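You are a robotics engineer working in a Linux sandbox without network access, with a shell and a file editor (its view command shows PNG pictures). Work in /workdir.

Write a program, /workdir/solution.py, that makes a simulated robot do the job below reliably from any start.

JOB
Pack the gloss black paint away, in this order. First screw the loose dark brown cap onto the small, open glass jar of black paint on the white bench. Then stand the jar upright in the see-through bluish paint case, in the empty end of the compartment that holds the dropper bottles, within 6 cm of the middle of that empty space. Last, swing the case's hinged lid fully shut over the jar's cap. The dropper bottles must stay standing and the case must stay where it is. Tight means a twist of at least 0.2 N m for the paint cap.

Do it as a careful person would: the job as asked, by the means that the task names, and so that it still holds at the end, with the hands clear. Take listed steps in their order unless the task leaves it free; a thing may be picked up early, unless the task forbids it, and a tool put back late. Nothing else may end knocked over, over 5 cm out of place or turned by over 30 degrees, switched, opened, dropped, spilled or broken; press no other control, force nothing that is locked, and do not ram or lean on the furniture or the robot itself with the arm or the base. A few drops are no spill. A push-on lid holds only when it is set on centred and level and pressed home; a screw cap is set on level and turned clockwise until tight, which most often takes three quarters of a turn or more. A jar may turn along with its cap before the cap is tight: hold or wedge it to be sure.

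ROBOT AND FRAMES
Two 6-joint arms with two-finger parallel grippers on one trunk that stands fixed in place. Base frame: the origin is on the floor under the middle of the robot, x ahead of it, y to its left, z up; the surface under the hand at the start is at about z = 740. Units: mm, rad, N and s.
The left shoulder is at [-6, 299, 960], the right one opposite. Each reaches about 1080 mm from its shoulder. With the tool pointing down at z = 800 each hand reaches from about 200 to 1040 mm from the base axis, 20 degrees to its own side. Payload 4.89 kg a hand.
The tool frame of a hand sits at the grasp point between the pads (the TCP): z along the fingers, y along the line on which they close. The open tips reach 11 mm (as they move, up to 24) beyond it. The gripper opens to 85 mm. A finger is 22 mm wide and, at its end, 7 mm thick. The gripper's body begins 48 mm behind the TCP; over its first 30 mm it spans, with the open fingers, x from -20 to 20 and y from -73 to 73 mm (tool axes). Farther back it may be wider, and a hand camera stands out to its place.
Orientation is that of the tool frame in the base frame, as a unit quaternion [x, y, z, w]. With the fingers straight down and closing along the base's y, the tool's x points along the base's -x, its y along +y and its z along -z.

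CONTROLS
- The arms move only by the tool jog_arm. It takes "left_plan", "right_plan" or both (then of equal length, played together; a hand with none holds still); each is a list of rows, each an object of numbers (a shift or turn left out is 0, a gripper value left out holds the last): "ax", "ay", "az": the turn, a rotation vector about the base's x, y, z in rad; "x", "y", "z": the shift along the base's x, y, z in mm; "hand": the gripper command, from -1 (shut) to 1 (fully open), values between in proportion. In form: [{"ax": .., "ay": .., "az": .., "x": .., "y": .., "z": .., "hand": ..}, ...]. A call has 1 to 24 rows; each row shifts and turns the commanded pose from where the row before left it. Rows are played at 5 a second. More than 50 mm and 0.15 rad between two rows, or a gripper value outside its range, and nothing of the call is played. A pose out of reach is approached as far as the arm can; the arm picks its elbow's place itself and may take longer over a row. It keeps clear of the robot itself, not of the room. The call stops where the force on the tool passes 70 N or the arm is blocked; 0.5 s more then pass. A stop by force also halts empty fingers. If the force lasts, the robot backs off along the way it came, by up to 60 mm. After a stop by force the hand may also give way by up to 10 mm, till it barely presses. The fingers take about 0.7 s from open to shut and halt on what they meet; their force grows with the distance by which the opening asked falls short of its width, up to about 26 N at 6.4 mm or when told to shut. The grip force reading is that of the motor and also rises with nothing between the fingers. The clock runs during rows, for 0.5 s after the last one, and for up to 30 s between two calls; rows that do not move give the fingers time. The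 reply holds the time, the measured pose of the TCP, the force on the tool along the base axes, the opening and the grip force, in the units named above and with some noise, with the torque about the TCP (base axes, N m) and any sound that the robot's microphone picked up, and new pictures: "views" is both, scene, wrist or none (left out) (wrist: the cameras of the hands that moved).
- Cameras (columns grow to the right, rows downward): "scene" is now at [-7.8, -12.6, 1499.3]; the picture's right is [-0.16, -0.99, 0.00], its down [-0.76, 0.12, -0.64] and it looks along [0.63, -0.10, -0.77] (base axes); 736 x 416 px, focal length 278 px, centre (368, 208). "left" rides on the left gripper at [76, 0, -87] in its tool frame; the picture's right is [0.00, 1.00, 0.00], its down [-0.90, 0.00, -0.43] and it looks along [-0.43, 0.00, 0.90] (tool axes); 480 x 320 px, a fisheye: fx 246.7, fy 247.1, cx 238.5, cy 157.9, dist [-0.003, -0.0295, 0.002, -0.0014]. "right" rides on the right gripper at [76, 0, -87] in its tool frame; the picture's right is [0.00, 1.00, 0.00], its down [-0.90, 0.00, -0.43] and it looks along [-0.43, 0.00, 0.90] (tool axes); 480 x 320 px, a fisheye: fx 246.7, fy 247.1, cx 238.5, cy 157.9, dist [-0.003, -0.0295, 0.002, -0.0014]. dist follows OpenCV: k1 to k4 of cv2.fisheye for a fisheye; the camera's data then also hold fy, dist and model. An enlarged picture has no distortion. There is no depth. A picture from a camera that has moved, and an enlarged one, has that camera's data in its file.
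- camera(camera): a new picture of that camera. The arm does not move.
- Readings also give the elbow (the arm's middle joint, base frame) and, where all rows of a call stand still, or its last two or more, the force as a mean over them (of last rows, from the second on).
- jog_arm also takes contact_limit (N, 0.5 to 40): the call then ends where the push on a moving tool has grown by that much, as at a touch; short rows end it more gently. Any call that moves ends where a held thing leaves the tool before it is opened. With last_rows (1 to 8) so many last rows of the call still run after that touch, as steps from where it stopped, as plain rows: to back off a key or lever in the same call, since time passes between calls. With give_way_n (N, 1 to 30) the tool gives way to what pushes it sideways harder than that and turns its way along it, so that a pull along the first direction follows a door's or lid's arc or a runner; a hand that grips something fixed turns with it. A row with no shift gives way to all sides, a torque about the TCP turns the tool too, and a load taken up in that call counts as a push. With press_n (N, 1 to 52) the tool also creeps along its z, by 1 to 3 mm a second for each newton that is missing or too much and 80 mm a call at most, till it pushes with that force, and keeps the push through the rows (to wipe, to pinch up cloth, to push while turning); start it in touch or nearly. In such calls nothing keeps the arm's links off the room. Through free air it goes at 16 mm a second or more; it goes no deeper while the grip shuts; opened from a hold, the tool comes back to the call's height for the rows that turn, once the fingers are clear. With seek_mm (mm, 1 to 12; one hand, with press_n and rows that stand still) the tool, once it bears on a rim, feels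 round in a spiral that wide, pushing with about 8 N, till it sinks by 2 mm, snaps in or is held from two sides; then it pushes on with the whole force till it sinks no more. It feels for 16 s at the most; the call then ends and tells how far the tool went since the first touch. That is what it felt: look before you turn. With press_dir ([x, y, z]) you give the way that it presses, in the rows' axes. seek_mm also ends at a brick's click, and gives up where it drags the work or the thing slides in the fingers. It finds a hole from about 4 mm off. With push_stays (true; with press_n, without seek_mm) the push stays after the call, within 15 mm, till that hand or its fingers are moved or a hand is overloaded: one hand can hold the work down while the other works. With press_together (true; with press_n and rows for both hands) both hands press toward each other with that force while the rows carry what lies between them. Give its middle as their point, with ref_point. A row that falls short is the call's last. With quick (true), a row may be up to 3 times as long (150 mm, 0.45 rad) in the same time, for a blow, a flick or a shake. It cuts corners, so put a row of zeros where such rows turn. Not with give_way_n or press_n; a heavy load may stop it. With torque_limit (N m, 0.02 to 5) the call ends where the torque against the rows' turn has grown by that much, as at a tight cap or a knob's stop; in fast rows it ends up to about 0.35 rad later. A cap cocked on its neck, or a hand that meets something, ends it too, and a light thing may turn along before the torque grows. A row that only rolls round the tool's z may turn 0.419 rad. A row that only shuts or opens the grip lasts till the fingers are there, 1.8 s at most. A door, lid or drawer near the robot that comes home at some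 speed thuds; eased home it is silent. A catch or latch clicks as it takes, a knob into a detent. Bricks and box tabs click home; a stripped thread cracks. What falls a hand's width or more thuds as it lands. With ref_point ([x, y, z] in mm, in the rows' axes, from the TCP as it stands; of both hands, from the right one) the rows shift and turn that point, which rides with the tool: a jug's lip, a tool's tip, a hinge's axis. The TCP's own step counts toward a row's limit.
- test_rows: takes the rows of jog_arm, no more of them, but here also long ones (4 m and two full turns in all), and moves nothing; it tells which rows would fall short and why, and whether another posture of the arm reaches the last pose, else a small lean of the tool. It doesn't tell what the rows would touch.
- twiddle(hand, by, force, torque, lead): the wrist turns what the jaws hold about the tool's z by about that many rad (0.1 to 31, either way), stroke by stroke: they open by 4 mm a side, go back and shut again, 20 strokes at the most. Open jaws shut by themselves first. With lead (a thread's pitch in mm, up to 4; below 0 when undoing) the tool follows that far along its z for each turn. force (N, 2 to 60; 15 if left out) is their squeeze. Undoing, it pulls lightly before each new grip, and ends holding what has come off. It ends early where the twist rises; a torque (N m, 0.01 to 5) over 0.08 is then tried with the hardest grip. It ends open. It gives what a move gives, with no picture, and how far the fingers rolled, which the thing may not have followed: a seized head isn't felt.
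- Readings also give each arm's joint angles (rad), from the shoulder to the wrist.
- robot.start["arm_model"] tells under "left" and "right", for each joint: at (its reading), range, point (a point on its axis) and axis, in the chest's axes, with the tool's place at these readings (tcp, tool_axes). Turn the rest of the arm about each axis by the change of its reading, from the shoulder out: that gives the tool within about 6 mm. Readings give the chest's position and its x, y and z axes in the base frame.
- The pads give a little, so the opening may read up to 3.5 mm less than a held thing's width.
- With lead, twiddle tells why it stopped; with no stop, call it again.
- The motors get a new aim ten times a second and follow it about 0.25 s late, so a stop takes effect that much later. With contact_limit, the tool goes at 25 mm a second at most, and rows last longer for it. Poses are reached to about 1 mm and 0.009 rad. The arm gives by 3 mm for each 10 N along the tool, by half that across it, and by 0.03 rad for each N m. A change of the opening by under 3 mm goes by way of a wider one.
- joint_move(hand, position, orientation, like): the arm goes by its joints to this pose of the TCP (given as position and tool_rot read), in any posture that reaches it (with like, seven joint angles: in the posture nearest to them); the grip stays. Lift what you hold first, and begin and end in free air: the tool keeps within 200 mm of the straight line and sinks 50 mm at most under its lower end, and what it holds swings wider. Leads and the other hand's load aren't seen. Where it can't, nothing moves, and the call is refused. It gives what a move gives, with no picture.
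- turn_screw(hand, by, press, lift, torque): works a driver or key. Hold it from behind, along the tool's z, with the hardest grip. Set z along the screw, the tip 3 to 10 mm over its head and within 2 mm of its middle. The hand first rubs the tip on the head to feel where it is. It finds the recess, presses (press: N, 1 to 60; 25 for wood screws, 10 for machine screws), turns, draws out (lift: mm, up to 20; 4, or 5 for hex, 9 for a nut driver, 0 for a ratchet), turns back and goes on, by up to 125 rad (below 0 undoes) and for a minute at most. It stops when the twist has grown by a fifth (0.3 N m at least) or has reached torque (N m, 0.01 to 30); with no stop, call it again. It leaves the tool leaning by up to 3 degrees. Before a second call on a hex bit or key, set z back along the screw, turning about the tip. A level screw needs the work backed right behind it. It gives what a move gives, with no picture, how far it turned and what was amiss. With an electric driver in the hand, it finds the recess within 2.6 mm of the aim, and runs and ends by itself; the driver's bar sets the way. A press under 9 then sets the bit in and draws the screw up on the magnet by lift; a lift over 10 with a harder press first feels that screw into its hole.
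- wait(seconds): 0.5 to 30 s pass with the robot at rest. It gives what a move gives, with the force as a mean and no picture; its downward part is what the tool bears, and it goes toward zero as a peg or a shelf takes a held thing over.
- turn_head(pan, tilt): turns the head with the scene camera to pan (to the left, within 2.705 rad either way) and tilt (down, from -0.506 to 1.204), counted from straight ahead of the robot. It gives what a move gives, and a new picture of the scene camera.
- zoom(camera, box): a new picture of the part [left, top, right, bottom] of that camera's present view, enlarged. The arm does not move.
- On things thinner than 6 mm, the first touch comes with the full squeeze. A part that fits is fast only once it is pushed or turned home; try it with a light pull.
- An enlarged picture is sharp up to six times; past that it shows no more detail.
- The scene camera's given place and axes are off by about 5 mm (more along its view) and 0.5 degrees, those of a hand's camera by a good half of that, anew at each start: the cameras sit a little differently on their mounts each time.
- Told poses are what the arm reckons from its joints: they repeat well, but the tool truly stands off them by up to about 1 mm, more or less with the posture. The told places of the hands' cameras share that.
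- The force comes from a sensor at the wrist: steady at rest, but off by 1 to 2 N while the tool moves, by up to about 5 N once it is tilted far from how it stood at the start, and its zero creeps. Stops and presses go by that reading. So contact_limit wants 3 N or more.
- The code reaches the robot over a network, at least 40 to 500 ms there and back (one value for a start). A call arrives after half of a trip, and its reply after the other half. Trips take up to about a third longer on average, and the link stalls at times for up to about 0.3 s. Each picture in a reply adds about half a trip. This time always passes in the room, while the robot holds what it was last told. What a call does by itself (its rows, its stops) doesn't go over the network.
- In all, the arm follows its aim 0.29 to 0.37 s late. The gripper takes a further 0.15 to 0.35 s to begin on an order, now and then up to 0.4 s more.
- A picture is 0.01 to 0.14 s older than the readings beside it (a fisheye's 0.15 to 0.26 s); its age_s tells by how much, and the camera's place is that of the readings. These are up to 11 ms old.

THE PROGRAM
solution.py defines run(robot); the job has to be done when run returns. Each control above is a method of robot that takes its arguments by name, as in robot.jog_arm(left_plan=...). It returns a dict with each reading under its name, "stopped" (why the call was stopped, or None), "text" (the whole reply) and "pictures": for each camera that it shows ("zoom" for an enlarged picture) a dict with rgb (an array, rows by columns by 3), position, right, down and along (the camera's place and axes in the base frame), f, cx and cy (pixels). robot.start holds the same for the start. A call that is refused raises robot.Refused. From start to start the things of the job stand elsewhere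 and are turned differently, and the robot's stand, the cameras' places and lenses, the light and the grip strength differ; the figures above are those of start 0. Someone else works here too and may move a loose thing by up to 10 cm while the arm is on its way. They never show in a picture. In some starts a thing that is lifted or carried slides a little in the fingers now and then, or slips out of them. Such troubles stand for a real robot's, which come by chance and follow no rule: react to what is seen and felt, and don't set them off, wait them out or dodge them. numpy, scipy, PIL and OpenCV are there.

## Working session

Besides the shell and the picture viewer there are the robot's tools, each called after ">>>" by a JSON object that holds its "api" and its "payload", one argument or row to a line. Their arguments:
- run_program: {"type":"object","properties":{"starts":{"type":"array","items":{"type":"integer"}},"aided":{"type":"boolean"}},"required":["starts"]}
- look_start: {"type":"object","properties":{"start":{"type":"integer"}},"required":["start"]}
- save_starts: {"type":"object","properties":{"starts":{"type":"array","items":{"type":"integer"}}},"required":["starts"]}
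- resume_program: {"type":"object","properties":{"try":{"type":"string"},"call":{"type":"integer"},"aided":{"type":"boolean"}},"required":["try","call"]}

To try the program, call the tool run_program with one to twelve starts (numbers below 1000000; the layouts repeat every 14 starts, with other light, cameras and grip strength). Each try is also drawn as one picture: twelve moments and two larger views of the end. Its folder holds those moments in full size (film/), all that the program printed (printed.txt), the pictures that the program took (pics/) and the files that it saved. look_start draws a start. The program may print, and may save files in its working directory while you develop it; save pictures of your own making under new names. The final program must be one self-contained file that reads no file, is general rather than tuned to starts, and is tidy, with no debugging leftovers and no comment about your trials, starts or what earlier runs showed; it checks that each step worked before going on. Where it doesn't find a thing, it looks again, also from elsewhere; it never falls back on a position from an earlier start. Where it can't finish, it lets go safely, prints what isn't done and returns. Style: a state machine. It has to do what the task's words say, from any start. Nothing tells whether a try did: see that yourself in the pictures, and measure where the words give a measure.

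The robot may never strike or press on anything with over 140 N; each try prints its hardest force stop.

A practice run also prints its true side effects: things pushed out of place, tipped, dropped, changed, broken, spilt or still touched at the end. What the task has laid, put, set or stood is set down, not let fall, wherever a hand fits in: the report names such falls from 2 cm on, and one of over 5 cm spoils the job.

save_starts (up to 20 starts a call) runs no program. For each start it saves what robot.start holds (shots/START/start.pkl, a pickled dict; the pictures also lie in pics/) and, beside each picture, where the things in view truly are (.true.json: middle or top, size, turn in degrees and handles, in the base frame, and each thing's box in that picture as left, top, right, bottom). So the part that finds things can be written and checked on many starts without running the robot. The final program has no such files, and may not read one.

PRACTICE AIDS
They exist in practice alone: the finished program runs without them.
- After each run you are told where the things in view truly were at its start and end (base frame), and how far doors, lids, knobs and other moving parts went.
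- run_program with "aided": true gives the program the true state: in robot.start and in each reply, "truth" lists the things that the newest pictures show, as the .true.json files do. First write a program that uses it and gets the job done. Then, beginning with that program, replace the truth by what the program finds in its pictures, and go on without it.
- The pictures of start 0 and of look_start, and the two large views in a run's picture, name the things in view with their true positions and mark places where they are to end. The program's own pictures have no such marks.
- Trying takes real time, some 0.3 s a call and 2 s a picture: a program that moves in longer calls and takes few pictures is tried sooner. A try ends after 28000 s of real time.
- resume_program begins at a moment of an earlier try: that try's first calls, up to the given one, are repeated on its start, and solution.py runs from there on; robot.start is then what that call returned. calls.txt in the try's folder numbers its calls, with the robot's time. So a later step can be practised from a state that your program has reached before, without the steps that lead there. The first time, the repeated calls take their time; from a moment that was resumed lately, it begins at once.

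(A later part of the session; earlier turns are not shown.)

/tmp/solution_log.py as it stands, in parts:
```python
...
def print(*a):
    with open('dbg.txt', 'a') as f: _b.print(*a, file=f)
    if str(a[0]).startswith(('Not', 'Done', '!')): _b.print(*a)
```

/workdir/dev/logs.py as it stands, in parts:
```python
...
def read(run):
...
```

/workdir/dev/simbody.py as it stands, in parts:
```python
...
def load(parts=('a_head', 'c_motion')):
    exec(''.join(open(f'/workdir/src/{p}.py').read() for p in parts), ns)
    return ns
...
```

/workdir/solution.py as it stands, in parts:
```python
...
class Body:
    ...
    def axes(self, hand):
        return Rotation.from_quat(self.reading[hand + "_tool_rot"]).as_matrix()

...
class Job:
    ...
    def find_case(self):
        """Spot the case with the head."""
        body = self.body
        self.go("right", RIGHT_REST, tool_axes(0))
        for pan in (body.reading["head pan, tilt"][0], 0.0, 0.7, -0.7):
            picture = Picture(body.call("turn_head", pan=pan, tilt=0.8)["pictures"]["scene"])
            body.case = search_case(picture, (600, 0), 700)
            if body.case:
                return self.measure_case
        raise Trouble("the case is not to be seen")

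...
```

>>> {"api": "run_program", "payload": {
  "starts": [51013,51014,51015,51016,51017,51018,51019,51020,51021,51022,51023,51024]
}}

```text
start 51013: the program ran to its end; ended at 191 s after 92 calls; force stops 0; side effects: none; picture: runs/025_start51013/film.png
truly, at the start (base frame, mm): paint jar middle [737.0, 180.0, 763.0], turned -17.0 degrees; paint case top [560.0, -157.0, 744.0], turned 135.0 degrees; paint case lid middle [634.0, -231.0, 948.0], turned to 100.0 degrees (shut 0.0, open 100.0)
truly, at the end (base frame, mm): paint jar middle [653.0, -64.0, 767.0], turned -115.0 degrees; paint case top [560.0, -156.0, 744.0], turned 135.0 degrees; paint case lid middle [531.0, -128.0, 826.0], turned to -0.0 degrees (shut 0.0, open 100.0); dropper bottle middle [501.0, -118.0, 784.0], turned 135.0 degrees; dropper bottle middle [482.0, -137.0, 784.0], turned 135.0 degrees; dropper bottle middle [539.0, -80.0, 784.0], turned 135.0 degrees; paint case middle [534.0, -131.0, 784.0], turned 135.0 degrees; dropper bottle middle [463.0, -156.0, 784.0], turned 135.0 degrees; dropper bottle middle [558.0, -61.0, 784.0], turned 135.0 degrees; dropper bottle middle [520.0, -137.0, 784.0], turned 135.0 degrees; dropper bottle middle [501.0, -156.0, 784.0], turned 135.0 degrees; dropper bottle middle [558.0, -99.0, 784.0], turned 135.0 degrees; dropper bottle middle [482.0, -175.0, 784.0], turned 135.0 degrees; dropper bottle middle [577.0, -80.0, 784.0], turned 135.0 degrees; dropper bottle middle [539.0, -156.0, 784.0], turned 135.0 degrees; dropper bottle middle [558.0, -137.0, 784.0], turned 135.0 degrees
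truly, parts that move: paint case lid turns from 0 (shut) to 100 (open) degrees: 100 at the start, -0 to 100 on the way, -0 at the end; airbrush trigger slides from 0 (shut) to 4 (open) mm: -0 at the start, -0 to -0 on the way, -0 at the end
Done: the capped jar stands in the shut case.

start 51014: the program ran to its end; ended at 197 s after 102 calls; force stops 0; side effects: none; picture: runs/025_start51014/film.png
truly, at the start (base frame, mm): paint jar middle [709.0, 33.0, 763.0], turned -76.0 degrees; paint case top [560.0, -156.0, 744.0], turned 135.0 degrees; paint case lid middle [634.0, -231.0, 948.0], turned to 100.0 degrees (shut 0.0, open 100.0); dropper bottle middle [520.0, -213.0, 784.0], turned 135.0 degrees; dropper bottle middle [501.0, -232.0, 784.0], turned 135.0 degrees; dropper bottle middle [539.0, -232.0, 784.0], turned 135.0 degrees; dropper bottle middle [501.0, -194.0, 784.0], turned 135.0 degrees; dropper bottle middle [539.0, -194.0, 784.0], turned 135.0 degrees; dropper bottle middle [520.0, -251.0, 784.0], turned 135.0 degrees; dropper bottle middle [482.0, -213.0, 784.0], turned 135.0 degrees; dropper bottle middle [558.0, -213.0, 784.0], turned 135.0 degrees; dropper bottle middle [482.0, -251.0, 784.0], turned 135.0 degrees; dropper bottle middle [558.0, -250.0, 784.0], turned 135.0 degrees; dropper bottle middle [482.0, -175.0, 784.0], turned 135.0 degrees; dropper bottle middle [501.0, -270.0, 784.0], turned 135.0 degrees; dropper bottle middle [463.0, -232.0, 784.0], turned 135.0 degrees
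truly, at the end (base frame, mm): paint jar middle [655.0, -66.0, 767.0], turned 6.0 degrees; paint case top [560.0, -156.0, 744.0], turned 135.0 degrees; paint case lid middle [531.0, -128.0, 826.0], turned to -0.0 degrees (shut 0.0, open 100.0); dropper bottle middle [501.0, -118.0, 784.0], turned 135.0 degrees; dropper bottle middle [482.0, -137.0, 784.0], turned 135.0 degrees; dropper bottle middle [539.0, -80.0, 784.0], turned 135.0 degrees; paint case middle [534.0, -131.0, 784.0], turned 135.0 degrees; dropper bottle middle [463.0, -156.0, 784.0], turned 135.0 degrees; dropper bottle middle [520.0, -137.0, 784.0], turned 135.0 degrees; dropper bottle middle [558.0, -61.0, 784.0], turned 135.0 degrees; dropper bottle middle [501.0, -156.0, 784.0], turned 135.0 degrees; dropper bottle middle [558.0, -99.0, 784.0], turned 135.0 degrees; dropper bottle middle [482.0, -175.0, 784.0], turned 135.0 degrees; dropper bottle middle [577.0, -80.0, 784.0], turned 135.0 degrees; dropper bottle middle [539.0, -156.0, 784.0], turned 135.0 degrees; dropper bottle middle [558.0, -137.0, 784.0], turned 135.0 degrees
truly, parts that move: paint case lid turns from 0 (shut) to 100 (open) degrees: 100 at the start, -0 to 100 on the way, -0 at the end; airbrush trigger slides from 0 (shut) to 4 (open) mm: -0 at the start, -0 to -0 on the way, -0 at the end
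Done: the capped jar stands in the shut case.

start 51015: the program ran to its end; ended at 260 s after 134 calls; force stops 0; side effects: none; picture: runs/025_start51015/film.png
truly, at the start (base frame, mm): paint jar middle [456.0, 467.0, 763.0], turned -35.0 degrees; paint case lid middle [611.0, 235.0, 948.0], turned to 100.0 degrees (shut 0.0, open 100.0); dropper bottle middle [438.0, 60.0, 784.0], turned -180.0 degrees; dropper bottle middle [438.0, 87.0, 784.0], turned -180.0 degrees; dropper bottle middle [438.0, 113.0, 784.0], turned -180.0 degrees; dropper bottle middle [491.0, 60.0, 784.0], turned -180.0 degrees; dropper bottle middle [465.0, 113.0, 784.0], turned -180.0 degrees; dropper bottle middle [491.0, 87.0, 784.0], turned -180.0 degrees; dropper bottle middle [491.0, 113.0, 784.0], turned -180.0 degrees; dropper bottle middle [518.0, 60.0, 784.0], turned -180.0 degrees; dropper bottle middle [464.0, 140.0, 784.0], turned -180.0 degrees
truly, at the end (base frame, mm): paint jar middle [508.0, 367.0, 767.0], turned 65.0 degrees; paint case top [506.0, 235.0, 744.0], turned 180.0 degrees; paint case lid middle [467.0, 235.0, 826.0], turned to -0.0 degrees (shut 0.0, open 100.0); dropper bottle middle [438.0, 221.0, 784.0], turned -180.0 degrees; dropper bottle middle [438.0, 274.0, 784.0], turned -180.0 degrees; dropper bottle middle [438.0, 194.0, 784.0], turned -180.0 degrees; paint case middle [471.0, 235.0, 784.0], turned 180.0 degrees; dropper bottle middle [438.0, 301.0, 784.0], turned -180.0 degrees; dropper bottle middle [438.0, 167.0, 784.0], turned -180.0 degrees; dropper bottle middle [464.0, 221.0, 784.0], turned -180.0 degrees; dropper bottle middle [464.0, 274.0, 784.0], turned -180.0 degrees; dropper bottle middle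 [464.0, 194.0, 784.0], turned -180.0 degrees; dropper bottle middle [464.0, 301.0, 784.0], turned -180.0 degrees; dropper bottle middle [464.0, 167.0, 784.0], turned -180.0 degrees; dropper bottle middle [491.0, 247.0, 784.0], turned -180.0 degrees; dropper bottle middle [491.0, 221.0, 784.0], turned -180.0 degrees
truly, parts that move: paint case lid turns from 0 (shut) to 100 (open) degrees: 100 at the start, -0 to 100 on the way, -0 at the end; airbrush trigger slides from 0 (shut) to 4 (open) mm: -0 at the start, -0 to -0 on the way, -0 at the end; pressure knob turns from 0 (shut) to 240 (open) degrees: 120 at the start, 120 to 120 on the way, 120 at the end
Done: the capped jar stands in the shut case.

start 51016: the program ran to its end; ended at 168 s after 83 calls; force stops 0; side effects: none; picture: runs/025_start51016/film.png
truly, at the start (base frame, mm): paint jar middle [785.0, 10.0, 763.0], turned -99.0 degrees; paint case top [560.0, -156.0, 744.0], turned 135.0 degrees; paint case lid middle [634.0, -231.0, 948.0], turned to 100.0 degrees (shut 0.0, open 100.0); dropper bottle middle [501.0, -232.0, 784.0], turned 135.0 degrees; dropper bottle middle [520.0, -251.0, 784.0], turned 135.0 degrees; dropper bottle middle [520.0, -213.0, 784.0], turned 135.0 degrees; dropper bottle middle [539.0, -232.0, 784.0], turned 135.0 degrees; dropper bottle middle [482.0, -251.0, 784.0], turned 135.0 degrees; dropper bottle middle [482.0, -213.0, 784.0], turned 135.0 degrees; dropper bottle middle [501.0, -270.0, 784.0], turned 135.0 degrees
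truly, at the end (base frame, mm): paint jar middle [653.0, -64.0, 767.0], turned 161.0 degrees; paint case top [560.0, -156.0, 744.0], turned 135.0 degrees; paint case lid middle [531.0, -128.0, 826.0], turned to -0.0 degrees (shut 0.0, open 100.0); dropper bottle middle [501.0, -118.0, 784.0], turned 135.0 degrees; dropper bottle middle [482.0, -137.0, 784.0], turned 135.0 degrees; dropper bottle middle [539.0, -80.0, 784.0], turned 135.0 degrees; paint case middle [534.0, -131.0, 784.0], turned 135.0 degrees; dropper bottle middle [463.0, -156.0, 784.0], turned 135.0 degrees; dropper bottle middle [520.0, -137.0, 784.0], turned 135.0 degrees; dropper bottle middle [558.0, -61.0, 784.0], turned 135.0 degrees; dropper bottle middle [501.0, -156.0, 784.0], turned 135.0 degrees; dropper bottle middle [558.0, -99.0, 784.0], turned 135.0 degrees; dropper bottle middle [482.0, -175.0, 784.0], turned 135.0 degrees; dropper bottle middle [577.0, -80.0, 784.0], turned 135.0 degrees; dropper bottle middle [539.0, -156.0, 784.0], turned 135.0 degrees; dropper bottle middle [558.0, -137.0, 784.0], turned 135.0 degrees
truly, parts that move: paint case lid turns from 0 (shut) to 100 (open) degrees: 100 at the start, -0 to 100 on the way, -0 at the end; airbrush trigger slides from 0 (shut) to 4 (open) mm: -0 at the start, -0 to -0 on the way, -0 at the end
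Done: the capped jar stands in the shut case.

start 51017: the program ran to its end; ended at 197 s after 85 calls; force stops 0; side effects: none; picture: runs/025_start51017/film.png
truly, at the start (base frame, mm): paint jar middle [946.0, 215.0, 763.0], turned -149.0 degrees; paint case top [560.0, -157.0, 744.0], turned 135.0 degrees; paint case lid middle [634.0, -231.0, 948.0], turned to 100.0 degrees (shut 0.0, open 100.0)
truly, at the end (base frame, mm): paint jar middle [654.0, -63.0, 767.0], turned 114.0 degrees; paint case top [560.0, -156.0, 744.0], turned 135.0 degrees; paint case lid middle [531.0, -128.0, 826.0], turned to -0.0 degrees (shut 0.0, open 100.0); dropper bottle middle [501.0, -118.0, 784.0], turned 135.0 degrees; dropper bottle middle [482.0, -137.0, 784.0], turned 135.0 degrees; dropper bottle middle [539.0, -80.0, 784.0], turned 135.0 degrees; paint case middle [534.0, -131.0, 784.0], turned 135.0 degrees; dropper bottle middle [463.0, -156.0, 784.0], turned 135.0 degrees; dropper bottle middle [520.0, -137.0, 784.0], turned 135.0 degrees; dropper bottle middle [558.0, -61.0, 784.0], turned 135.0 degrees; dropper bottle middle [501.0, -156.0, 784.0], turned 135.0 degrees; dropper bottle middle [558.0, -99.0, 784.0], turned 135.0 degrees; dropper bottle middle [482.0, -175.0, 784.0], turned 135.0 degrees; dropper bottle middle [577.0, -80.0, 784.0], turned 135.0 degrees; dropper bottle middle [539.0, -156.0, 784.0], turned 135.0 degrees; dropper bottle middle [558.0, -137.0, 784.0], turned 135.0 degrees
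truly, parts that move: paint case lid turns from 0 (shut) to 100 (open) degrees: 100 at the start, -0 to 100 on the way, -0 at the end; airbrush trigger slides from 0 (shut) to 4 (open) mm: -0 at the start, -0 to -0 on the way, -0 at the end; pressure knob turns from 0 (shut) to 240 (open) degrees: 120 at the start, 120 to 120 on the way, 120 at the end; compressor switch turns from -14 (shut) to 14 (open) degrees: -14 at the start, -14 to -14 on the way, -14 at the end
Done: the capped jar stands in the shut case.

start 51018: the program ran to its end; ended at 192 s after 95 calls; force stops 0; side effects: none; picture: runs/025_start51018/film.png
truly, at the start (base frame, mm): paint jar middle [831.0, 339.0, 763.0], turned 157.0 degrees; paint case top [595.0, -121.0, 744.0], turned 135.0 degrees; paint case lid middle [669.0, -195.0, 948.0], turned to 100.0 degrees (shut 0.0, open 100.0)
truly, at the end (base frame, mm): paint jar middle [688.0, -30.0, 767.0], turned 59.0 degrees; paint case top [595.0, -121.0, 744.0], turned 135.0 degrees; paint case lid middle [567.0, -93.0, 826.0], turned to -0.0 degrees (shut 0.0, open 100.0); dropper bottle middle [536.0, -83.0, 784.0], turned 135.0 degrees; dropper bottle middle [517.0, -102.0, 784.0], turned 135.0 degrees; dropper bottle middle [574.0, -45.0, 784.0], turned 135.0 degrees; paint case middle [570.0, -96.0, 784.0], turned 135.0 degrees; dropper bottle middle [498.0, -120.0, 784.0], turned 135.0 degrees; dropper bottle middle [555.0, -101.0, 784.0], turned 135.0 degrees; dropper bottle middle [593.0, -26.0, 784.0], turned 135.0 degrees; dropper bottle middle [536.0, -120.0, 784.0], turned 135.0 degrees; dropper bottle middle [593.0, -63.0, 784.0], turned 135.0 degrees; dropper bottle middle [517.0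, -139.0, 784.0], turned 135.0 degrees; dropper bottle middle [612.0, -45.0, 784.0], turned 135.0 degrees; dropper bottle middle [574.0, -120.0, 784.0], turned 135.0 degrees; dropper bottle middle [593.0, -101.0, 784.0], turned 135.0 degrees
truly, parts that move: paint case lid turns from 0 (shut) to 100 (open) degrees: 100 at the start, -0 to 100 on the way, -0 at the end; airbrush trigger slides from 0 (shut) to 4 (open) mm: -0 at the start, -0 to -0 on the way, -0 at the end
Done: the capped jar stands in the shut case.

start 51019: the program ran to its end; ended at 177 s after 93 calls; force stops 0; side effects: none; picture: runs/025_start51019/film.png
truly, at the start (base frame, mm): paint jar middle [692.0, 81.0, 763.0], turned 130.0 degrees; paint case top [560.0, -156.0, 744.0], turned 135.0 degrees; paint case lid middle [634.0, -231.0, 948.0], turned to 100.0 degrees (shut 0.0, open 100.0); dropper bottle middle [463.0, -156.0, 784.0], turned 135.0 degrees; dropper bottle middle [463.0, -194.0, 784.0], turned 135.0 degrees; dropper bottle middle [482.0, -175.0, 784.0], turned 135.0 degrees; dropper bottle middle [425.0, -194.0, 784.0], turned 135.0 degrees; dropper bottle middle [482.0, -137.0, 784.0], turned 135.0 degrees; dropper bottle middle [444.0, -213.0, 784.0], turned 135.0 degrees; dropper bottle middle [501.0, -156.0, 784.0], turned 135.0 degrees; dropper bottle middle [482.0, -213.0, 784.0], turned 135.0 degrees; dropper bottle middle [501.0, -194.0, 784.0], turned 135.0 degrees; dropper bottle middle [406.0, -213.0, 784.0], turned 135.0 degrees; dropper bottle middle [501.0, -118.0, 784.0], turned 135.0 degrees; dropper bottle middle [463.0, -232.0, 784.0], turned 135.0 degrees; dropper bottle middle [520.0, -137.0, 784.0], turned 135.0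 degrees
truly, at the end (base frame, mm): paint jar middle [655.0, -64.0, 767.0], turned 31.0 degrees; paint case top [560.0, -156.0, 744.0], turned 135.0 degrees; paint case lid middle [531.0, -128.0, 826.0], turned to -0.0 degrees (shut 0.0, open 100.0); dropper bottle middle [501.0, -118.0, 784.0], turned 135.0 degrees; dropper bottle middle [482.0, -137.0, 784.0], turned 135.0 degrees; dropper bottle middle [539.0, -80.0, 784.0], turned 135.0 degrees; paint case middle [534.0, -131.0, 784.0], turned 135.0 degrees; dropper bottle middle [463.0, -156.0, 784.0], turned 135.0 degrees; dropper bottle middle [520.0, -137.0, 784.0], turned 135.0 degrees; dropper bottle middle [558.0, -61.0, 784.0], turned 135.0 degrees; dropper bottle middle [501.0, -156.0, 784.0], turned 135.0 degrees; dropper bottle middle [558.0, -99.0, 784.0], turned 135.0 degrees; dropper bottle middle [482.0, -175.0, 784.0], turned 135.0 degrees; dropper bottle middle [577.0, -80.0, 784.0], turned 135.0 degrees; dropper bottle middle [539.0, -156.0, 784.0], turned 135.0 degrees; dropper bottle middle [558.0, -137.0, 784.0], turned 135.0 degrees
truly, parts that move: paint case lid turns from 0 (shut) to 100 (open) degrees: 100 at the start, -0 to 100 on the way, -0 at the end; airbrush trigger slides from 0 (shut) to 4 (open) mm: -0 at the start, -0 to -0 on the way, -0 at the end; pressure knob turns from 0 (shut) to 240 (open) degrees: 120 at the start, 120 to 120 on the way, 120 at the end
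Done: the capped jar stands in the shut case.

start 51020: the program ran to its end; ended at 204 s after 88 calls; force stops 0; side effects: none; picture: runs/025_start51020/film.png
truly, at the start (base frame, mm): paint jar middle [380.0, 732.0, 763.0], turned 118.0 degrees; paint case lid middle [611.0, 235.0, 948.0], turned to 100.0 degrees (shut 0.0, open 100.0); dropper bottle middle [438.0, 60.0, 784.0], turned -180.0 degrees; dropper bottle middle [438.0, 87.0, 784.0], turned -180.0 degrees; dropper bottle middle [438.0, 113.0, 784.0], turned -180.0 degrees; dropper bottle middle [465.0, 113.0, 784.0], turned -180.0 degrees; dropper bottle middle [491.0, 60.0, 784.0], turned -180.0 degrees; dropper bottle middle [464.0, 140.0, 784.0], turned -180.0 degrees; dropper bottle middle [491.0, 87.0, 784.0], turned -180.0 degrees; dropper bottle middle [438.0, 167.0, 784.0], turned -180.0 degrees; dropper bottle middle [491.0, 113.0, 784.0], turned -180.0 degrees; dropper bottle middle [464.0, 167.0, 784.0], turned -180.0 degrees; dropper bottle middle [491.0, 140.0, 784.0], turned -180.0 degrees; dropper bottle middle [518.0, 60.0, 784.0], turned -180.0 degrees; dropper bottle middle [518.0, 87.0, 784.0], turned -180.0 degrees; dropper bottle middle [438.0, 194.0, 784.0], turned -180.0 degrees
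truly, at the end (base frame, mm): paint jar middle [510.0, 366.0, 767.0], turned 22.0 degrees; paint case top [506.0, 235.0, 744.0], turned 180.0 degrees; paint case lid middle [467.0, 235.0, 826.0], turned to -0.0 degrees (shut 0.0, open 100.0); dropper bottle middle [438.0, 221.0, 784.0], turned -180.0 degrees; dropper bottle middle [438.0, 274.0, 784.0], turned -180.0 degrees; dropper bottle middle [438.0, 194.0, 784.0], turned -180.0 degrees; paint case middle [471.0, 235.0, 784.0], turned 180.0 degrees; dropper bottle middle [438.0, 301.0, 784.0], turned -180.0 degrees; dropper bottle middle [464.0, 221.0, 784.0], turned -180.0 degrees; dropper bottle middle [438.0, 167.0, 784.0], turned -180.0 degrees; dropper bottle middle [464.0, 274.0, 784.0], turned -180.0 degrees; dropper bottle middle [464.0, 194.0, 784.0], turned -180.0 degrees; dropper bottle middle [464.0, 301.0, 784.0], turned -180.0 degrees; dropper bottle middle [464.0, 167.0, 784.0], turned -180.0 degrees; dropper bottle middle [491.0, 247.0, 784.0], turned -180.0 degrees; dropper bottle middle [491.0, 221.0, 784.0], turned -180.0 degrees
truly, parts that move: paint case lid turns from 0 (shut) to 100 (open) degrees: 100 at the start, -0 to 100 on the way, -0 at the end; airbrush trigger slides from 0 (shut) to 4 (open) mm: -0 at the start, -0 to -0 on the way, -0 at the end; compressor switch turns from -14 (shut) to 14 (open) degrees: -14 at the start, -14 to -14 on the way, -14 at the end
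Done: the capped jar stands in the shut case.

start 51021: the program ran to its end; ended at 238 s after 117 calls; force stops 0; side effects: none; picture: runs/025_start51021/film.png
truly, at the start (base frame, mm): paint jar middle [636.0, 98.0, 763.0], turned -25.0 degrees; paint case top [560.0, -156.0, 744.0], turned 135.0 degrees; paint case lid middle [634.0, -231.0, 948.0], turned to 100.0 degrees (shut 0.0, open 100.0)
truly, at the end (base frame, mm): paint jar middle [654.0, -66.0, 767.0], turned 90.0 degrees; paint case top [560.0, -156.0, 744.0], turned 135.0 degrees; paint case lid middle [531.0, -128.0, 826.0], turned to -0.0 degrees (shut 0.0, open 100.0); dropper bottle middle [501.0, -118.0, 784.0], turned 135.0 degrees; dropper bottle middle [482.0, -137.0, 784.0], turned 135.0 degrees; dropper bottle middle [539.0, -80.0, 784.0], turned 135.0 degrees; paint case middle [534.0, -131.0, 784.0], turned 135.0 degrees; dropper bottle middle [463.0, -156.0, 784.0], turned 135.0 degrees; dropper bottle middle [520.0, -137.0, 784.0], turned 135.0 degrees; dropper bottle middle [558.0, -61.0, 784.0], turned 135.0 degrees; dropper bottle middle [501.0, -156.0, 784.0], turned 135.0 degrees; dropper bottle middle [558.0, -99.0, 784.0], turned 135.0 degrees; dropper bottle middle [482.0, -175.0, 784.0], turned 135.0 degrees; dropper bottle middle [577.0, -80.0, 784.0], turned 135.0 degrees; dropper bottle middle [539.0, -156.0, 784.0], turned 135.0 degrees; dropper bottle middle [558.0, -137.0, 784.0], turned 135.0 degrees
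truly, parts that move: paint case lid turns from 0 (shut) to 100 (open) degrees: 100 at the start, -0 to 100 on the way, -0 at the end; airbrush trigger slides from 0 (shut) to 4 (open) mm: -0 at the start, -0 to -0 on the way, -0 at the end
Done: the capped jar stands in the shut case.

start 51022: the program ran to its end; ended at 202 s after 103 calls; force stops 0; side effects: none; picture: runs/025_start51022/film.png
truly, at the start (base frame, mm): paint jar middle [448.0, 554.0, 763.0], turned 15.0 degrees; paint case lid middle [561.0, 285.0, 948.0], turned to 100.0 degrees (shut 0.0, open 100.0); dropper bottle middle [388.0, 110.0, 784.0], turned -180.0 degrees; dropper bottle middle [388.0, 137.0, 784.0], turned -180.0 degrees; dropper bottle middle [441.0, 110.0, 784.0], turned -180.0 degrees; dropper bottle middle [441.0, 137.0, 784.0], turned -180.0 degrees; dropper bottle middle [468.0, 110.0, 784.0], turned -180.0 degrees; dropper bottle middle [388.0, 163.0, 784.0], turned -180.0 degrees; dropper bottle middle [415.0, 163.0, 784.0], turned -180.0 degrees; dropper bottle middle [468.0, 137.0, 784.0], turned -180.0 degrees
truly, at the end (base frame, mm): paint jar middle [457.0, 415.0, 767.0], turned -84.0 degrees; paint case top [456.0, 285.0, 744.0], turned 180.0 degrees; paint case lid middle [417.0, 285.0, 826.0], turned to -0.0 degrees (shut 0.0, open 100.0); dropper bottle middle [388.0, 244.0, 784.0], turned -180.0 degrees; dropper bottle middle [388.0, 217.0, 784.0], turned -180.0 degrees; dropper bottle middle [388.0, 271.0, 784.0], turned -180.0 degrees; dropper bottle middle [414.0, 244.0, 784.0], turned -180.0 degrees; dropper bottle middle [414.0, 217.0, 784.0], turned -180.0 degrees; dropper bottle middle [388.0, 163.0, 784.0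], turned -180.0 degrees; paint case middle [421.0, 285.0, 784.0], turned 180.0 degrees; dropper bottle middle [414.0, 271.0, 784.0], turned -180.0 degrees; dropper bottle middle [414.0, 190.0, 784.0], turned -180.0 degrees; dropper bottle middle [388.0, 324.0, 784.0], turned -180.0 degrees; dropper bottle middle [388.0, 137.0, 784.0], turned -180.0 degrees; dropper bottle middle [415.0, 163.0, 784.0], turned -180.0 degrees; dropper bottle middle [441.0, 217.0, 784.0], turned -180.0 degrees
truly, parts that move: paint case lid turns from 0 (shut) to 100 (open) degrees: 100 at the start, -0 to 100 on the way, -0 at the end; airbrush trigger slides from 0 (shut) to 4 (open) mm: -0 at the start, -0 to -0 on the way, -0 at the end
Done: the capped jar stands in the shut case.

start 51023: the program ran to its end; ended at 186 s after 90 calls; force stops 0; side effects: none; picture: runs/025_start51023/film.png
truly, at the start (base frame, mm): paint jar middle [378.0, 614.0, 763.0], turned 149.0 degrees; paint case lid middle [561.0, 285.0, 948.0], turned to 100.0 degrees (shut 0.0, open 100.0); dropper bottle middle [388.0, 110.0, 784.0], turned -180.0 degrees; dropper bottle middle [388.0, 137.0, 784.0], turned -180.0 degrees; dropper bottle middle [441.0, 110.0, 784.0], turned -180.0 degrees; dropper bottle middle [441.0, 137.0, 784.0], turned -180.0 degrees; dropper bottle middle [468.0, 110.0, 784.0], turned -180.0 degrees; dropper bottle middle [388.0, 163.0, 784.0], turned -180.0 degrees; dropper bottle middle [415.0, 163.0, 784.0], turned -180.0 degrees; dropper bottle middle [468.0, 137.0, 784.0], turned -180.0 degrees; dropper bottle middle [441.0, 163.0, 784.0], turned -180.0 degrees; dropper bottle middle [495.0, 110.0, 784.0], turned -180.0 degrees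; dropper bottle middle [414.0, 190.0, 784.0], turned -180.0 degrees; dropper bottle middle [468.0, 163.0, 784.0], turned -180.0 degrees
truly, at the end (base frame, mm): paint jar middle [459.0, 417.0, 767.0], turned 50.0 degrees; paint case top [456.0, 285.0, 744.0], turned 180.0 degrees; paint case lid middle [417.0, 285.0, 826.0], turned to -0.0 degrees (shut 0.0, open 100.0); dropper bottle middle [388.0, 244.0, 784.0], turned -180.0 degrees; dropper bottle middle [388.0, 217.0, 784.0], turned -180.0 degrees; dropper bottle middle [388.0, 271.0, 784.0], turned -180.0 degrees; dropper bottle middle [414.0, 244.0, 784.0], turned -180.0 degrees; dropper bottle middle [414.0, 217.0, 784.0], turned -180.0 degrees; dropper bottle middle [388.0, 163.0, 784.0], turned -180.0 degrees; dropper bottle middle [414.0, 271.0, 784.0], turned -180.0 degrees; paint case middle [421.0, 285.0, 784.0], turned 180.0 degrees; dropper bottle middle [415.0, 190.0, 784.0], turned -180.0 degrees; dropper bottle middle [388.0, 324.0, 784.0], turned -180.0 degrees; dropper bottle middle [415.0, 163.0, 784.0], turned -180.0 degrees; dropper bottle middle [388.0, 137.0, 784.0], turned -180.0 degrees; dropper bottle middle [441.0, 217.0, 784.0], turned -180.0 degrees
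truly, parts that move: paint case lid turns from 0 (shut) to 100 (open) degrees: 100 at the start, -0 to 100 on the way, -0 at the end; airbrush trigger slides from 0 (shut) to 4 (open) mm: -0 at the start, -0 to -0 on the way, -0 at the end
Done: the capped jar stands in the shut case.

start 51024: the program ran to its end; ended at 181 s after 87 calls; force stops 0; side effects: none; picture: runs/025_start51024/film.png
truly, at the start (base frame, mm): paint jar middle [407.0, 756.0, 763.0], turned -73.0 degrees; paint case lid middle [611.0, 235.0, 948.0], turned to 100.0 degrees (shut 0.0, open 100.0); dropper bottle middle [438.0, 60.0, 784.0], turned -180.0 degrees; dropper bottle middle [438.0, 87.0, 784.0], turned -180.0 degrees; dropper bottle middle [438.0, 113.0, 784.0], turned -180.0 degrees; dropper bottle middle [465.0, 113.0, 784.0], turned -180.0 degrees; dropper bottle middle [464.0, 140.0, 784.0], turned -180.0 degrees; dropper bottle middle [491.0, 60.0, 784.0], turned -180.0 degrees; dropper bottle middle [438.0, 167.0, 784.0], turned -180.0 degrees; dropper bottle middle [491.0, 87.0, 784.0], turned -180.0 degrees; dropper bottle middle [491.0, 113.0, 784.0], turned -180.0 degrees; dropper bottle middle [464.0, 167.0, 784.0], turned -180.0 degrees; dropper bottle middle [491.0, 140.0, 784.0], turned -180.0 degrees; dropper bottle middle [438.0, 194.0, 784.0], turned -180.0 degrees; dropper bottle middle [518.0, 60.0, 784.0], turned -180.0 degrees
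truly, at the end (base frame, mm): paint jar middle [507.0, 368.0, 767.0], turned -172.0 degrees; paint case top [506.0, 235.0, 744.0], turned 180.0 degrees; paint case lid middle [467.0, 235.0, 826.0], turned to -0.0 degrees (shut 0.0, open 100.0); dropper bottle middle [438.0, 221.0, 784.0], turned -180.0 degrees; dropper bottle middle [438.0, 274.0, 784.0], turned -180.0 degrees; dropper bottle middle [438.0, 194.0, 784.0], turned -180.0 degrees; paint case middle [471.0, 235.0, 784.0], turned 180.0 degrees; dropper bottle middle [438.0, 301.0, 784.0], turned -180.0 degrees; dropper bottle middle [464.0, 221.0, 784.0], turned -180.0 degrees; dropper bottle middle [438.0, 167.0, 784.0], turned -180.0 degrees; dropper bottle middle [464.0, 274.0, 784.0], turned -180.0 degrees; dropper bottle middle [464.0, 194.0, 784.0], turned -180.0 degrees; dropper bottle middle [464.0, 301.0, 784.0], turned -180.0 degrees; dropper bottle middle [464.0, 167.0, 784.0], turned -180.0 degrees; dropper bottle middle [491.0, 247.0, 784.0], turned -180.0 degrees; dropper bottle middle [491.0, 221.0, 784.0], turned -180.0 degrees
truly, parts that move: paint case lid turns from 0 (shut) to 100 (open) degrees: 100 at the start, -0 to 100 on the way, -0 at the end; airbrush trigger slides from 0 (shut) to 4 (open) mm: -0 at the start, -0 to -0 on the way, -0 at the end; pressure knob turns from 0 (shut) to 240 (open) degrees: 120 at the start, 120 to 120 on the way, 120 at the end; compressor switch turns from -14 (shut) to 14 (open) degrees: -14 at the start, -14 to -14 on the way, -14 at the end
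Done: the capped jar stands in the shut case.
```

>>> {"api": "run_program", "payload": {
  "starts": [51025,51026,73019,73020]
}}

```text
start 51025: the program ran to its end; ended at 160 s after 86 calls; force stops 0; side effects: none; picture: runs/026_start51025/film.png
truly, at the start (base frame, mm): paint jar middle [409.0, 694.0, 763.0], turned 178.0 degrees; paint case lid middle [561.0, 285.0, 948.0], turned to 100.0 degrees (shut 0.0, open 100.0); dropper bottle middle [388.0, 110.0, 784.0], turned -180.0 degrees; dropper bottle middle [388.0, 351.0, 784.0], turned -180.0 degrees; dropper bottle middle [441.0, 110.0, 784.0], turned -180.0 degrees; dropper bottle middle [388.0, 137.0, 784.0], turned -180.0 degrees; dropper bottle middle [414.0, 351.0, 784.0], turned -180.0 degrees; dropper bottle middle [441.0, 137.0, 784.0], turned -180.0 degrees; dropper bottle middle [468.0, 110.0, 784.0], turned -180.0 degrees; dropper bottle middle [388.0, 163.0, 784.0], turned -180.0 degrees
truly, at the end (base frame, mm): paint jar middle [462.0, 415.0, 767.0], turned 79.0 degrees; paint case top [456.0, 285.0, 744.0], turned 180.0 degrees; paint case lid middle [417.0, 285.0, 826.0], turned to -0.0 degrees (shut 0.0, open 100.0); dropper bottle middle [388.0, 244.0, 784.0], turned -180.0 degrees; dropper bottle middle [388.0, 217.0, 784.0], turned -180.0 degrees; dropper bottle middle [388.0, 271.0, 784.0], turned -180.0 degrees; dropper bottle middle [414.0, 244.0, 784.0], turned -180.0 degrees; dropper bottle middle [414.0, 217.0, 784.0], turned -180.0 degrees; dropper bottle middle [388.0, 163.0, 784.0], turned -180.0 degrees; dropper bottle middle [414.0, 271.0, 784.0], turned -180.0 degrees; paint case middle [421.0, 285.0, 784.0], turned 180.0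 degrees; dropper bottle middle [414.0, 190.0, 784.0], turned -180.0 degrees; dropper bottle middle [388.0, 324.0, 784.0], turned -180.0 degrees; dropper bottle middle [415.0, 163.0, 784.0], turned -180.0 degrees; dropper bottle middle [388.0, 137.0, 784.0], turned -180.0 degrees; dropper bottle middle [441.0, 217.0, 784.0], turned -180.0 degrees
truly, parts that move: paint case lid turns from 0 (shut) to 100 (open) degrees: 100 at the start, -0 to 100 on the way, -0 at the end; airbrush trigger slides from 0 (shut) to 4 (open) mm: -0 at the start, -0 to -0 on the way, -0 at the end
Done: the capped jar stands in the shut case.

start 51026: the program ran to its end; ended at 203 s after 105 calls; force stops 0; side effects: none; picture: runs/026_start51026/film.png
truly, at the start (base frame, mm): paint jar middle [345.0, 822.0, 763.0], turned 75.0 degrees; paint case lid middle [561.0, 285.0, 948.0], turned to 100.0 degrees (shut 0.0, open 100.0); dropper bottle middle [388.0, 110.0, 784.0], turned -180.0 degrees; dropper bottle middle [388.0, 137.0, 784.0], turned -180.0 degrees; dropper bottle middle [441.0, 110.0, 784.0], turned -180.0 degrees; dropper bottle middle [441.0, 137.0, 784.0], turned -180.0 degrees; dropper bottle middle [388.0, 163.0, 784.0], turned -180.0 degrees; dropper bottle middle [468.0, 110.0, 784.0], turned -180.0 degrees; dropper bottle middle [415.0, 163.0, 784.0], turned -180.0 degrees; dropper bottle middle [468.0, 137.0, 784.0], turned -180.0 degrees; dropper bottle middle [441.0, 163.0, 784.0], turned -180.0 degrees; dropper bottle middle [495.0, 110.0, 784.0], turned -180.0 degrees; dropper bottle middle [414.0, 190.0, 784.0], turned -180.0 degrees; dropper bottle middle [468.0, 163.0, 784.0], turned -180.0 degrees; dropper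 bottle middle [441.0, 190.0, 784.0], turned -180.0 degrees; dropper bottle middle [388.0, 217.0, 784.0], turned -180.0 degrees
truly, at the end (base frame, mm): paint jar middle [460.0, 417.0, 767.0], turned -20.0 degrees; paint case top [456.0, 285.0, 744.0], turned 180.0 degrees; paint case lid middle [417.0, 285.0, 826.0], turned to -0.0 degrees (shut 0.0, open 100.0); dropper bottle middle [388.0, 244.0, 784.0], turned -180.0 degrees; dropper bottle middle [388.0, 217.0, 784.0], turned -180.0 degrees; dropper bottle middle [388.0, 271.0, 784.0], turned -180.0 degrees; dropper bottle middle [414.0, 244.0, 784.0], turned -180.0 degrees; dropper bottle middle [414.0, 217.0, 784.0], turned -180.0 degrees; dropper bottle middle [388.0, 163.0, 784.0], turned -180.0 degrees; dropper bottle middle [414.0, 271.0, 784.0], turned -180.0 degrees; paint case middle [421.0, 285.0, 784.0], turned 180.0 degrees; dropper bottle middle [414.0, 190.0, 784.0], turned -180.0 degrees; dropper bottle middle [388.0, 324.0, 784.0], turned -180.0 degrees; dropper bottle middle [415.0, 163.0, 784.0], turned -180.0 degrees; dropper bottle middle [388.0, 137.0, 784.0], turned -180.0 degrees; dropper bottle middle [441.0, 217.0, 784.0], turned -180.0 degrees
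truly, parts that move: paint case lid turns from 0 (shut) to 100 (open) degrees: 100 at the start, -0 to 100 on the way, -0 at the end; airbrush trigger slides from 0 (shut) to 4 (open) mm: -0 at the start, -0 to -0 on the way, -0 at the end; pressure knob turns from 0 (shut) to 240 (open) degrees: 120 at the start, 120 to 120 on the way, 120 at the end
Done: the capped jar stands in the shut case.

start 73019: the program ran to its end; ended at 170 s after 89 calls; force stops 0; side effects: none; picture: runs/026_start73019/film.png
truly, at the start (base frame, mm): paint jar middle [409.0, 694.0, 763.0], turned 178.0 degrees; paint case top [456.0, 285.0, 744.0], turned 180.0 degrees; paint case lid middle [561.0, 285.0, 948.0], turned to 100.0 degrees (shut 0.0, open 100.0)
truly, at the end (base frame, mm): paint jar middle [459.0, 419.0, 767.0], turned 81.0 degrees; paint case top [456.0, 285.0, 744.0], turned 180.0 degrees; paint case lid middle [417.0, 285.0, 826.0], turned to -0.0 degrees (shut 0.0, open 100.0); dropper bottle middle [388.0, 244.0, 784.0], turned -180.0 degrees; dropper bottle middle [388.0, 217.0, 784.0], turned -180.0 degrees; dropper bottle middle [388.0, 271.0, 784.0], turned -180.0 degrees; dropper bottle middle [414.0, 244.0, 784.0], turned -180.0 degrees; dropper bottle middle [414.0, 217.0, 784.0], turned -180.0 degrees; paint case middle [421.0, 285.0, 784.0], turned 180.0 degrees; dropper bottle middle [388.0, 163.0, 784.0], turned -180.0 degrees; dropper bottle middle [414.0, 271.0, 784.0], turned -180.0 degrees; dropper bottle middle [415.0, 190.0, 784.0], turned -180.0 degrees; dropper bottle middle [388.0, 324.0, 784.0], turned -180.0 degrees; dropper bottle middle [415.0, 163.0, 784.0], turned -180.0 degrees; dropper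 bottle middle [388.0, 137.0, 784.0], turned -180.0 degrees; dropper bottle middle [441.0, 217.0, 784.0], turned -180.0 degrees
truly, parts that move: paint case lid turns from 0 (shut) to 100 (open) degrees: 100 at the start, -0 to 100 on the way, -0 at the end; airbrush trigger slides from 0 (shut) to 4 (open) mm: -0 at the start, -0 to -0 on the way, -0 at the end
Done: the capped jar stands in the shut case.

start 73020: the program ran to its end; ended at 179 s after 89 calls; force stops 0; side effects: none; picture: runs/026_start73020/film.png
truly, at the start (base frame, mm): paint jar middle [345.0, 822.0, 763.0], turned 75.0 degrees; paint case lid middle [561.0, 285.0, 948.0], turned to 100.0 degrees (shut 0.0, open 100.0)
truly, at the end (base frame, mm): paint jar middle [458.0, 417.0, 767.0], turned -21.0 degrees; paint case top [456.0, 285.0, 744.0], turned 180.0 degrees; paint case lid middle [417.0, 285.0, 826.0], turned to -0.0 degrees (shut 0.0, open 100.0); dropper bottle middle [388.0, 244.0, 784.0], turned -180.0 degrees; dropper bottle middle [388.0, 217.0, 784.0], turned -180.0 degrees; dropper bottle middle [388.0, 271.0, 784.0], turned -180.0 degrees; dropper bottle middle [414.0, 244.0, 784.0], turned -180.0 degrees; dropper bottle middle [414.0, 217.0, 784.0], turned -180.0 degrees; dropper bottle middle [388.0, 163.0, 784.0], turned -180.0 degrees; dropper bottle middle [414.0, 271.0, 784.0], turned -180.0 degrees; paint case middle [421.0, 285.0, 784.0], turned 180.0 degrees; dropper bottle middle [415.0, 190.0, 784.0], turned -180.0 degrees; dropper bottle middle [388.0, 324.0, 784.0], turned -180.0 degrees; dropper bottle middle [415.0, 163.0, 784.0], turned -180.0 degrees; dropper bottle middle [388.0, 137.0, 784.0], turned -180.0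 degrees; dropper bottle middle [441.0, 217.0, 784.0], turned -180.0 degrees
truly, parts that move: paint case lid turns from 0 (shut) to 100 (open) degrees: 100 at the start, -0 to 100 on the way, -0 at the end; airbrush trigger slides from 0 (shut) to 4 (open) mm: -0 at the start, -0 to -0 on the way, -0 at the end; pressure knob turns from 0 (shut) to 240 (open) degrees: 120 at the start, 120 to 120 on the way, 120 at the end
Done: the capped jar stands in the shut case.
```

```bash
cd /workdir && md5sum solution.py; for d in runs/025* runs/026*; do echo -n "$d: "; awk '{print $4}' $d/calls.txt | sed 's/jog_arm/./;s/camera/c/;s/zoom/Z/;s/turn_head/H/;s/wait/W/' | tr -d '\n'; echo; done; head -5 runs/025_start51015/calls.txt; grep -c . runs/025_start51015/calls.txt
```

```text
5aaf95d6b476d0f9ed07e562be2f587a  solution.py
runs/025_start51013: .H.c...c.cZ.cZ.cZ.........c..cZc...................c.......W..................cZ............
runs/025_start51014: .H.c...c.cZ.cZ.cZ....c..cZc..................................c.......W..................cZ............
runs/025_start51015: .H.c...c.cZ.cZ.cZ.........c..cZc..........................................................c..........W..................cZ............
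runs/025_start51016: .H.c...c.cZ.cZ.cZ......c..cZc..............c.......W.................cZ............
runs/025_start51017: .H.c...c.cZ..cZ.cZ....c..cZc...............c........W..................cZ............
runs/025_start51018: .H.c...c.cZ.cZ.cZ.........c..cZc................c.......W........................cZ............
runs/025_start51019: .H.c...c.cZ.cZ.cZ.........c..cZc...................c.........W.................cZ............
runs/025_start51020: .H.c...c.cZ.cZ.cZ........c..cZc...............c........W..................cZ............
runs/025_start51021: .H.c...c.cZ.cZ.cZ....c..cZc............................................c...........W...................cZ............
runs/025_start51022: .H.c...c.cZ.cZ.cZ.........c..cZc...........cZ.........c..........c.......W...............cZ............
runs/025_start51023: .H.c...c.cZ.cZ.cZ........c..cZc...................c.......W.................cZ............
runs/025_start51024: .H.c...c.cZ.cZ.cZ....c..cZc...............c............W.................cZ............
runs/026_start51025: .H.c...c.cZ.cZ.cZ.....c..cZc...............c..........W.................cZ............
runs/026_start51026: .H.c...c.cZ.cZ.cZ........c..cZc..........cZ.........c.........c.......W....................cZ............
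runs/026_start73019: .H.c...c.cZ.cZ.cZ.........c..cZc.................c.......W.................cZ............
runs/026_start73020: .H.c...c.cZ.cZ.cZ......c..cZc..................c.......W...................cZ............
1 3.0 s jog_arm
2 4.4 s turn_head
3 10.9 s jog_arm
4 11.2 s camera
5 14.5 s jog_arm
134
```

```bash
cd /workdir && python3 - <<'E'
import json, glob, numpy as np
from PIL import Image
g={}; exec(open('solution.py').read(),g)
sheet=Image.new('RGB',(1400,350)); k=0
for d in sorted(glob.glob('runs/02[56]*')):
    fs=sorted(glob.glob(d+'/pics/*.png')); z=[i for i,f in enumerate(fs) if 'zoom' in f]
    a,b=fs[z[2]+1],fs[z[3]+1]
    def P(f):
        m=json.load(open(f[:-4]+'.json')); m['rgb']=np.array(Image.open(f).convert('RGB')); p=g['Picture'](m)
        ax=p.axes@np.array([[0,-.9,-.43],[1,0,0],[0,-.43,.9]]).T
        return p, p.place-ax@[76,0,-87]
    (pa,ta),(pb,tb)=P(a),P(b)
    print(d[-5:], g['cap_slide'](pb,tb,g['cap_edges'](pa,ta)).round(1))
    if d.endswith(('51022','51026')):
        for f in (a,b): sheet.paste(Image.open(f).crop((170,130,310,270)).resize((350,350),Image.BICUBIC),(350*k,0)); k+=1
sheet.save('/tmp/slides.png')
E
```

```text
51013 [ 0.5 -0.6]
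51014 [ 0.6 -0.8]
51015 [ 0.4 -0.4]
51016 [-0.1  0.2]
51017 [0. 0.]
51018 [ 0.2 -0.3]
51019 [ 0.2 -0.3]
51020 [ 0.7 -0.9]
51021 [0.1 0.1]
51022 [0.9 3.5]
51023 [0. 0.]
51024 [ 0.3 -0.4]
51025 [ 0.8 -1.1]
51026 [0.3 3.7]
73019 [ 0.3 -0.4]
73020 [ 0.7 -0.8]
```

View /tmp/slides.png

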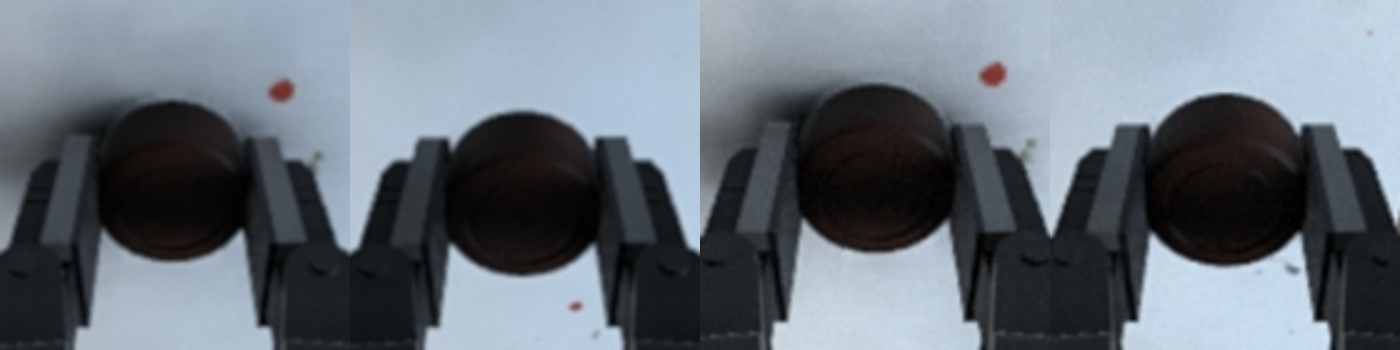

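View /workdir/runs/026_start51026/film.png

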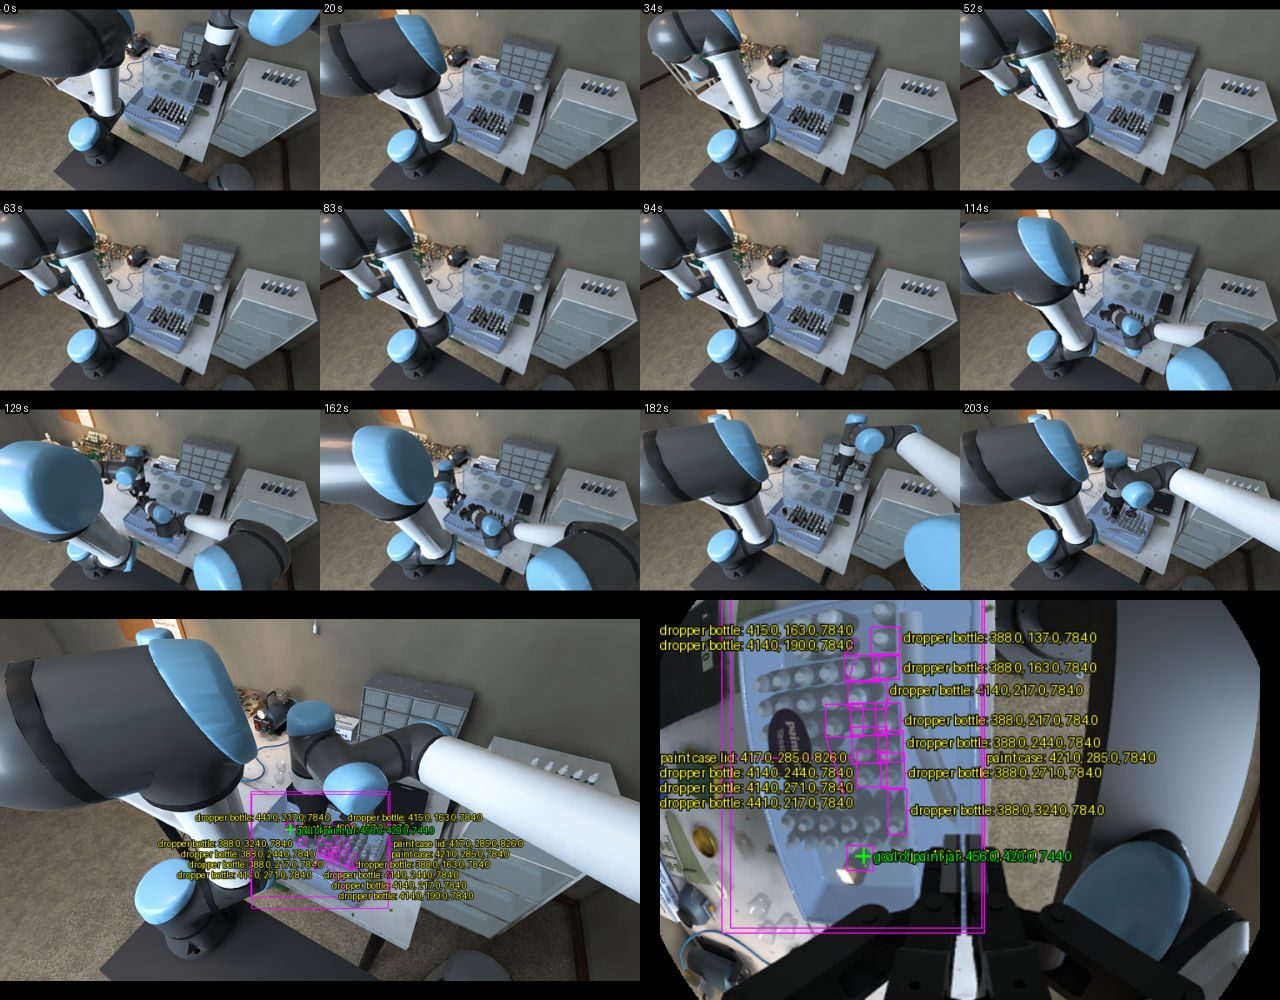

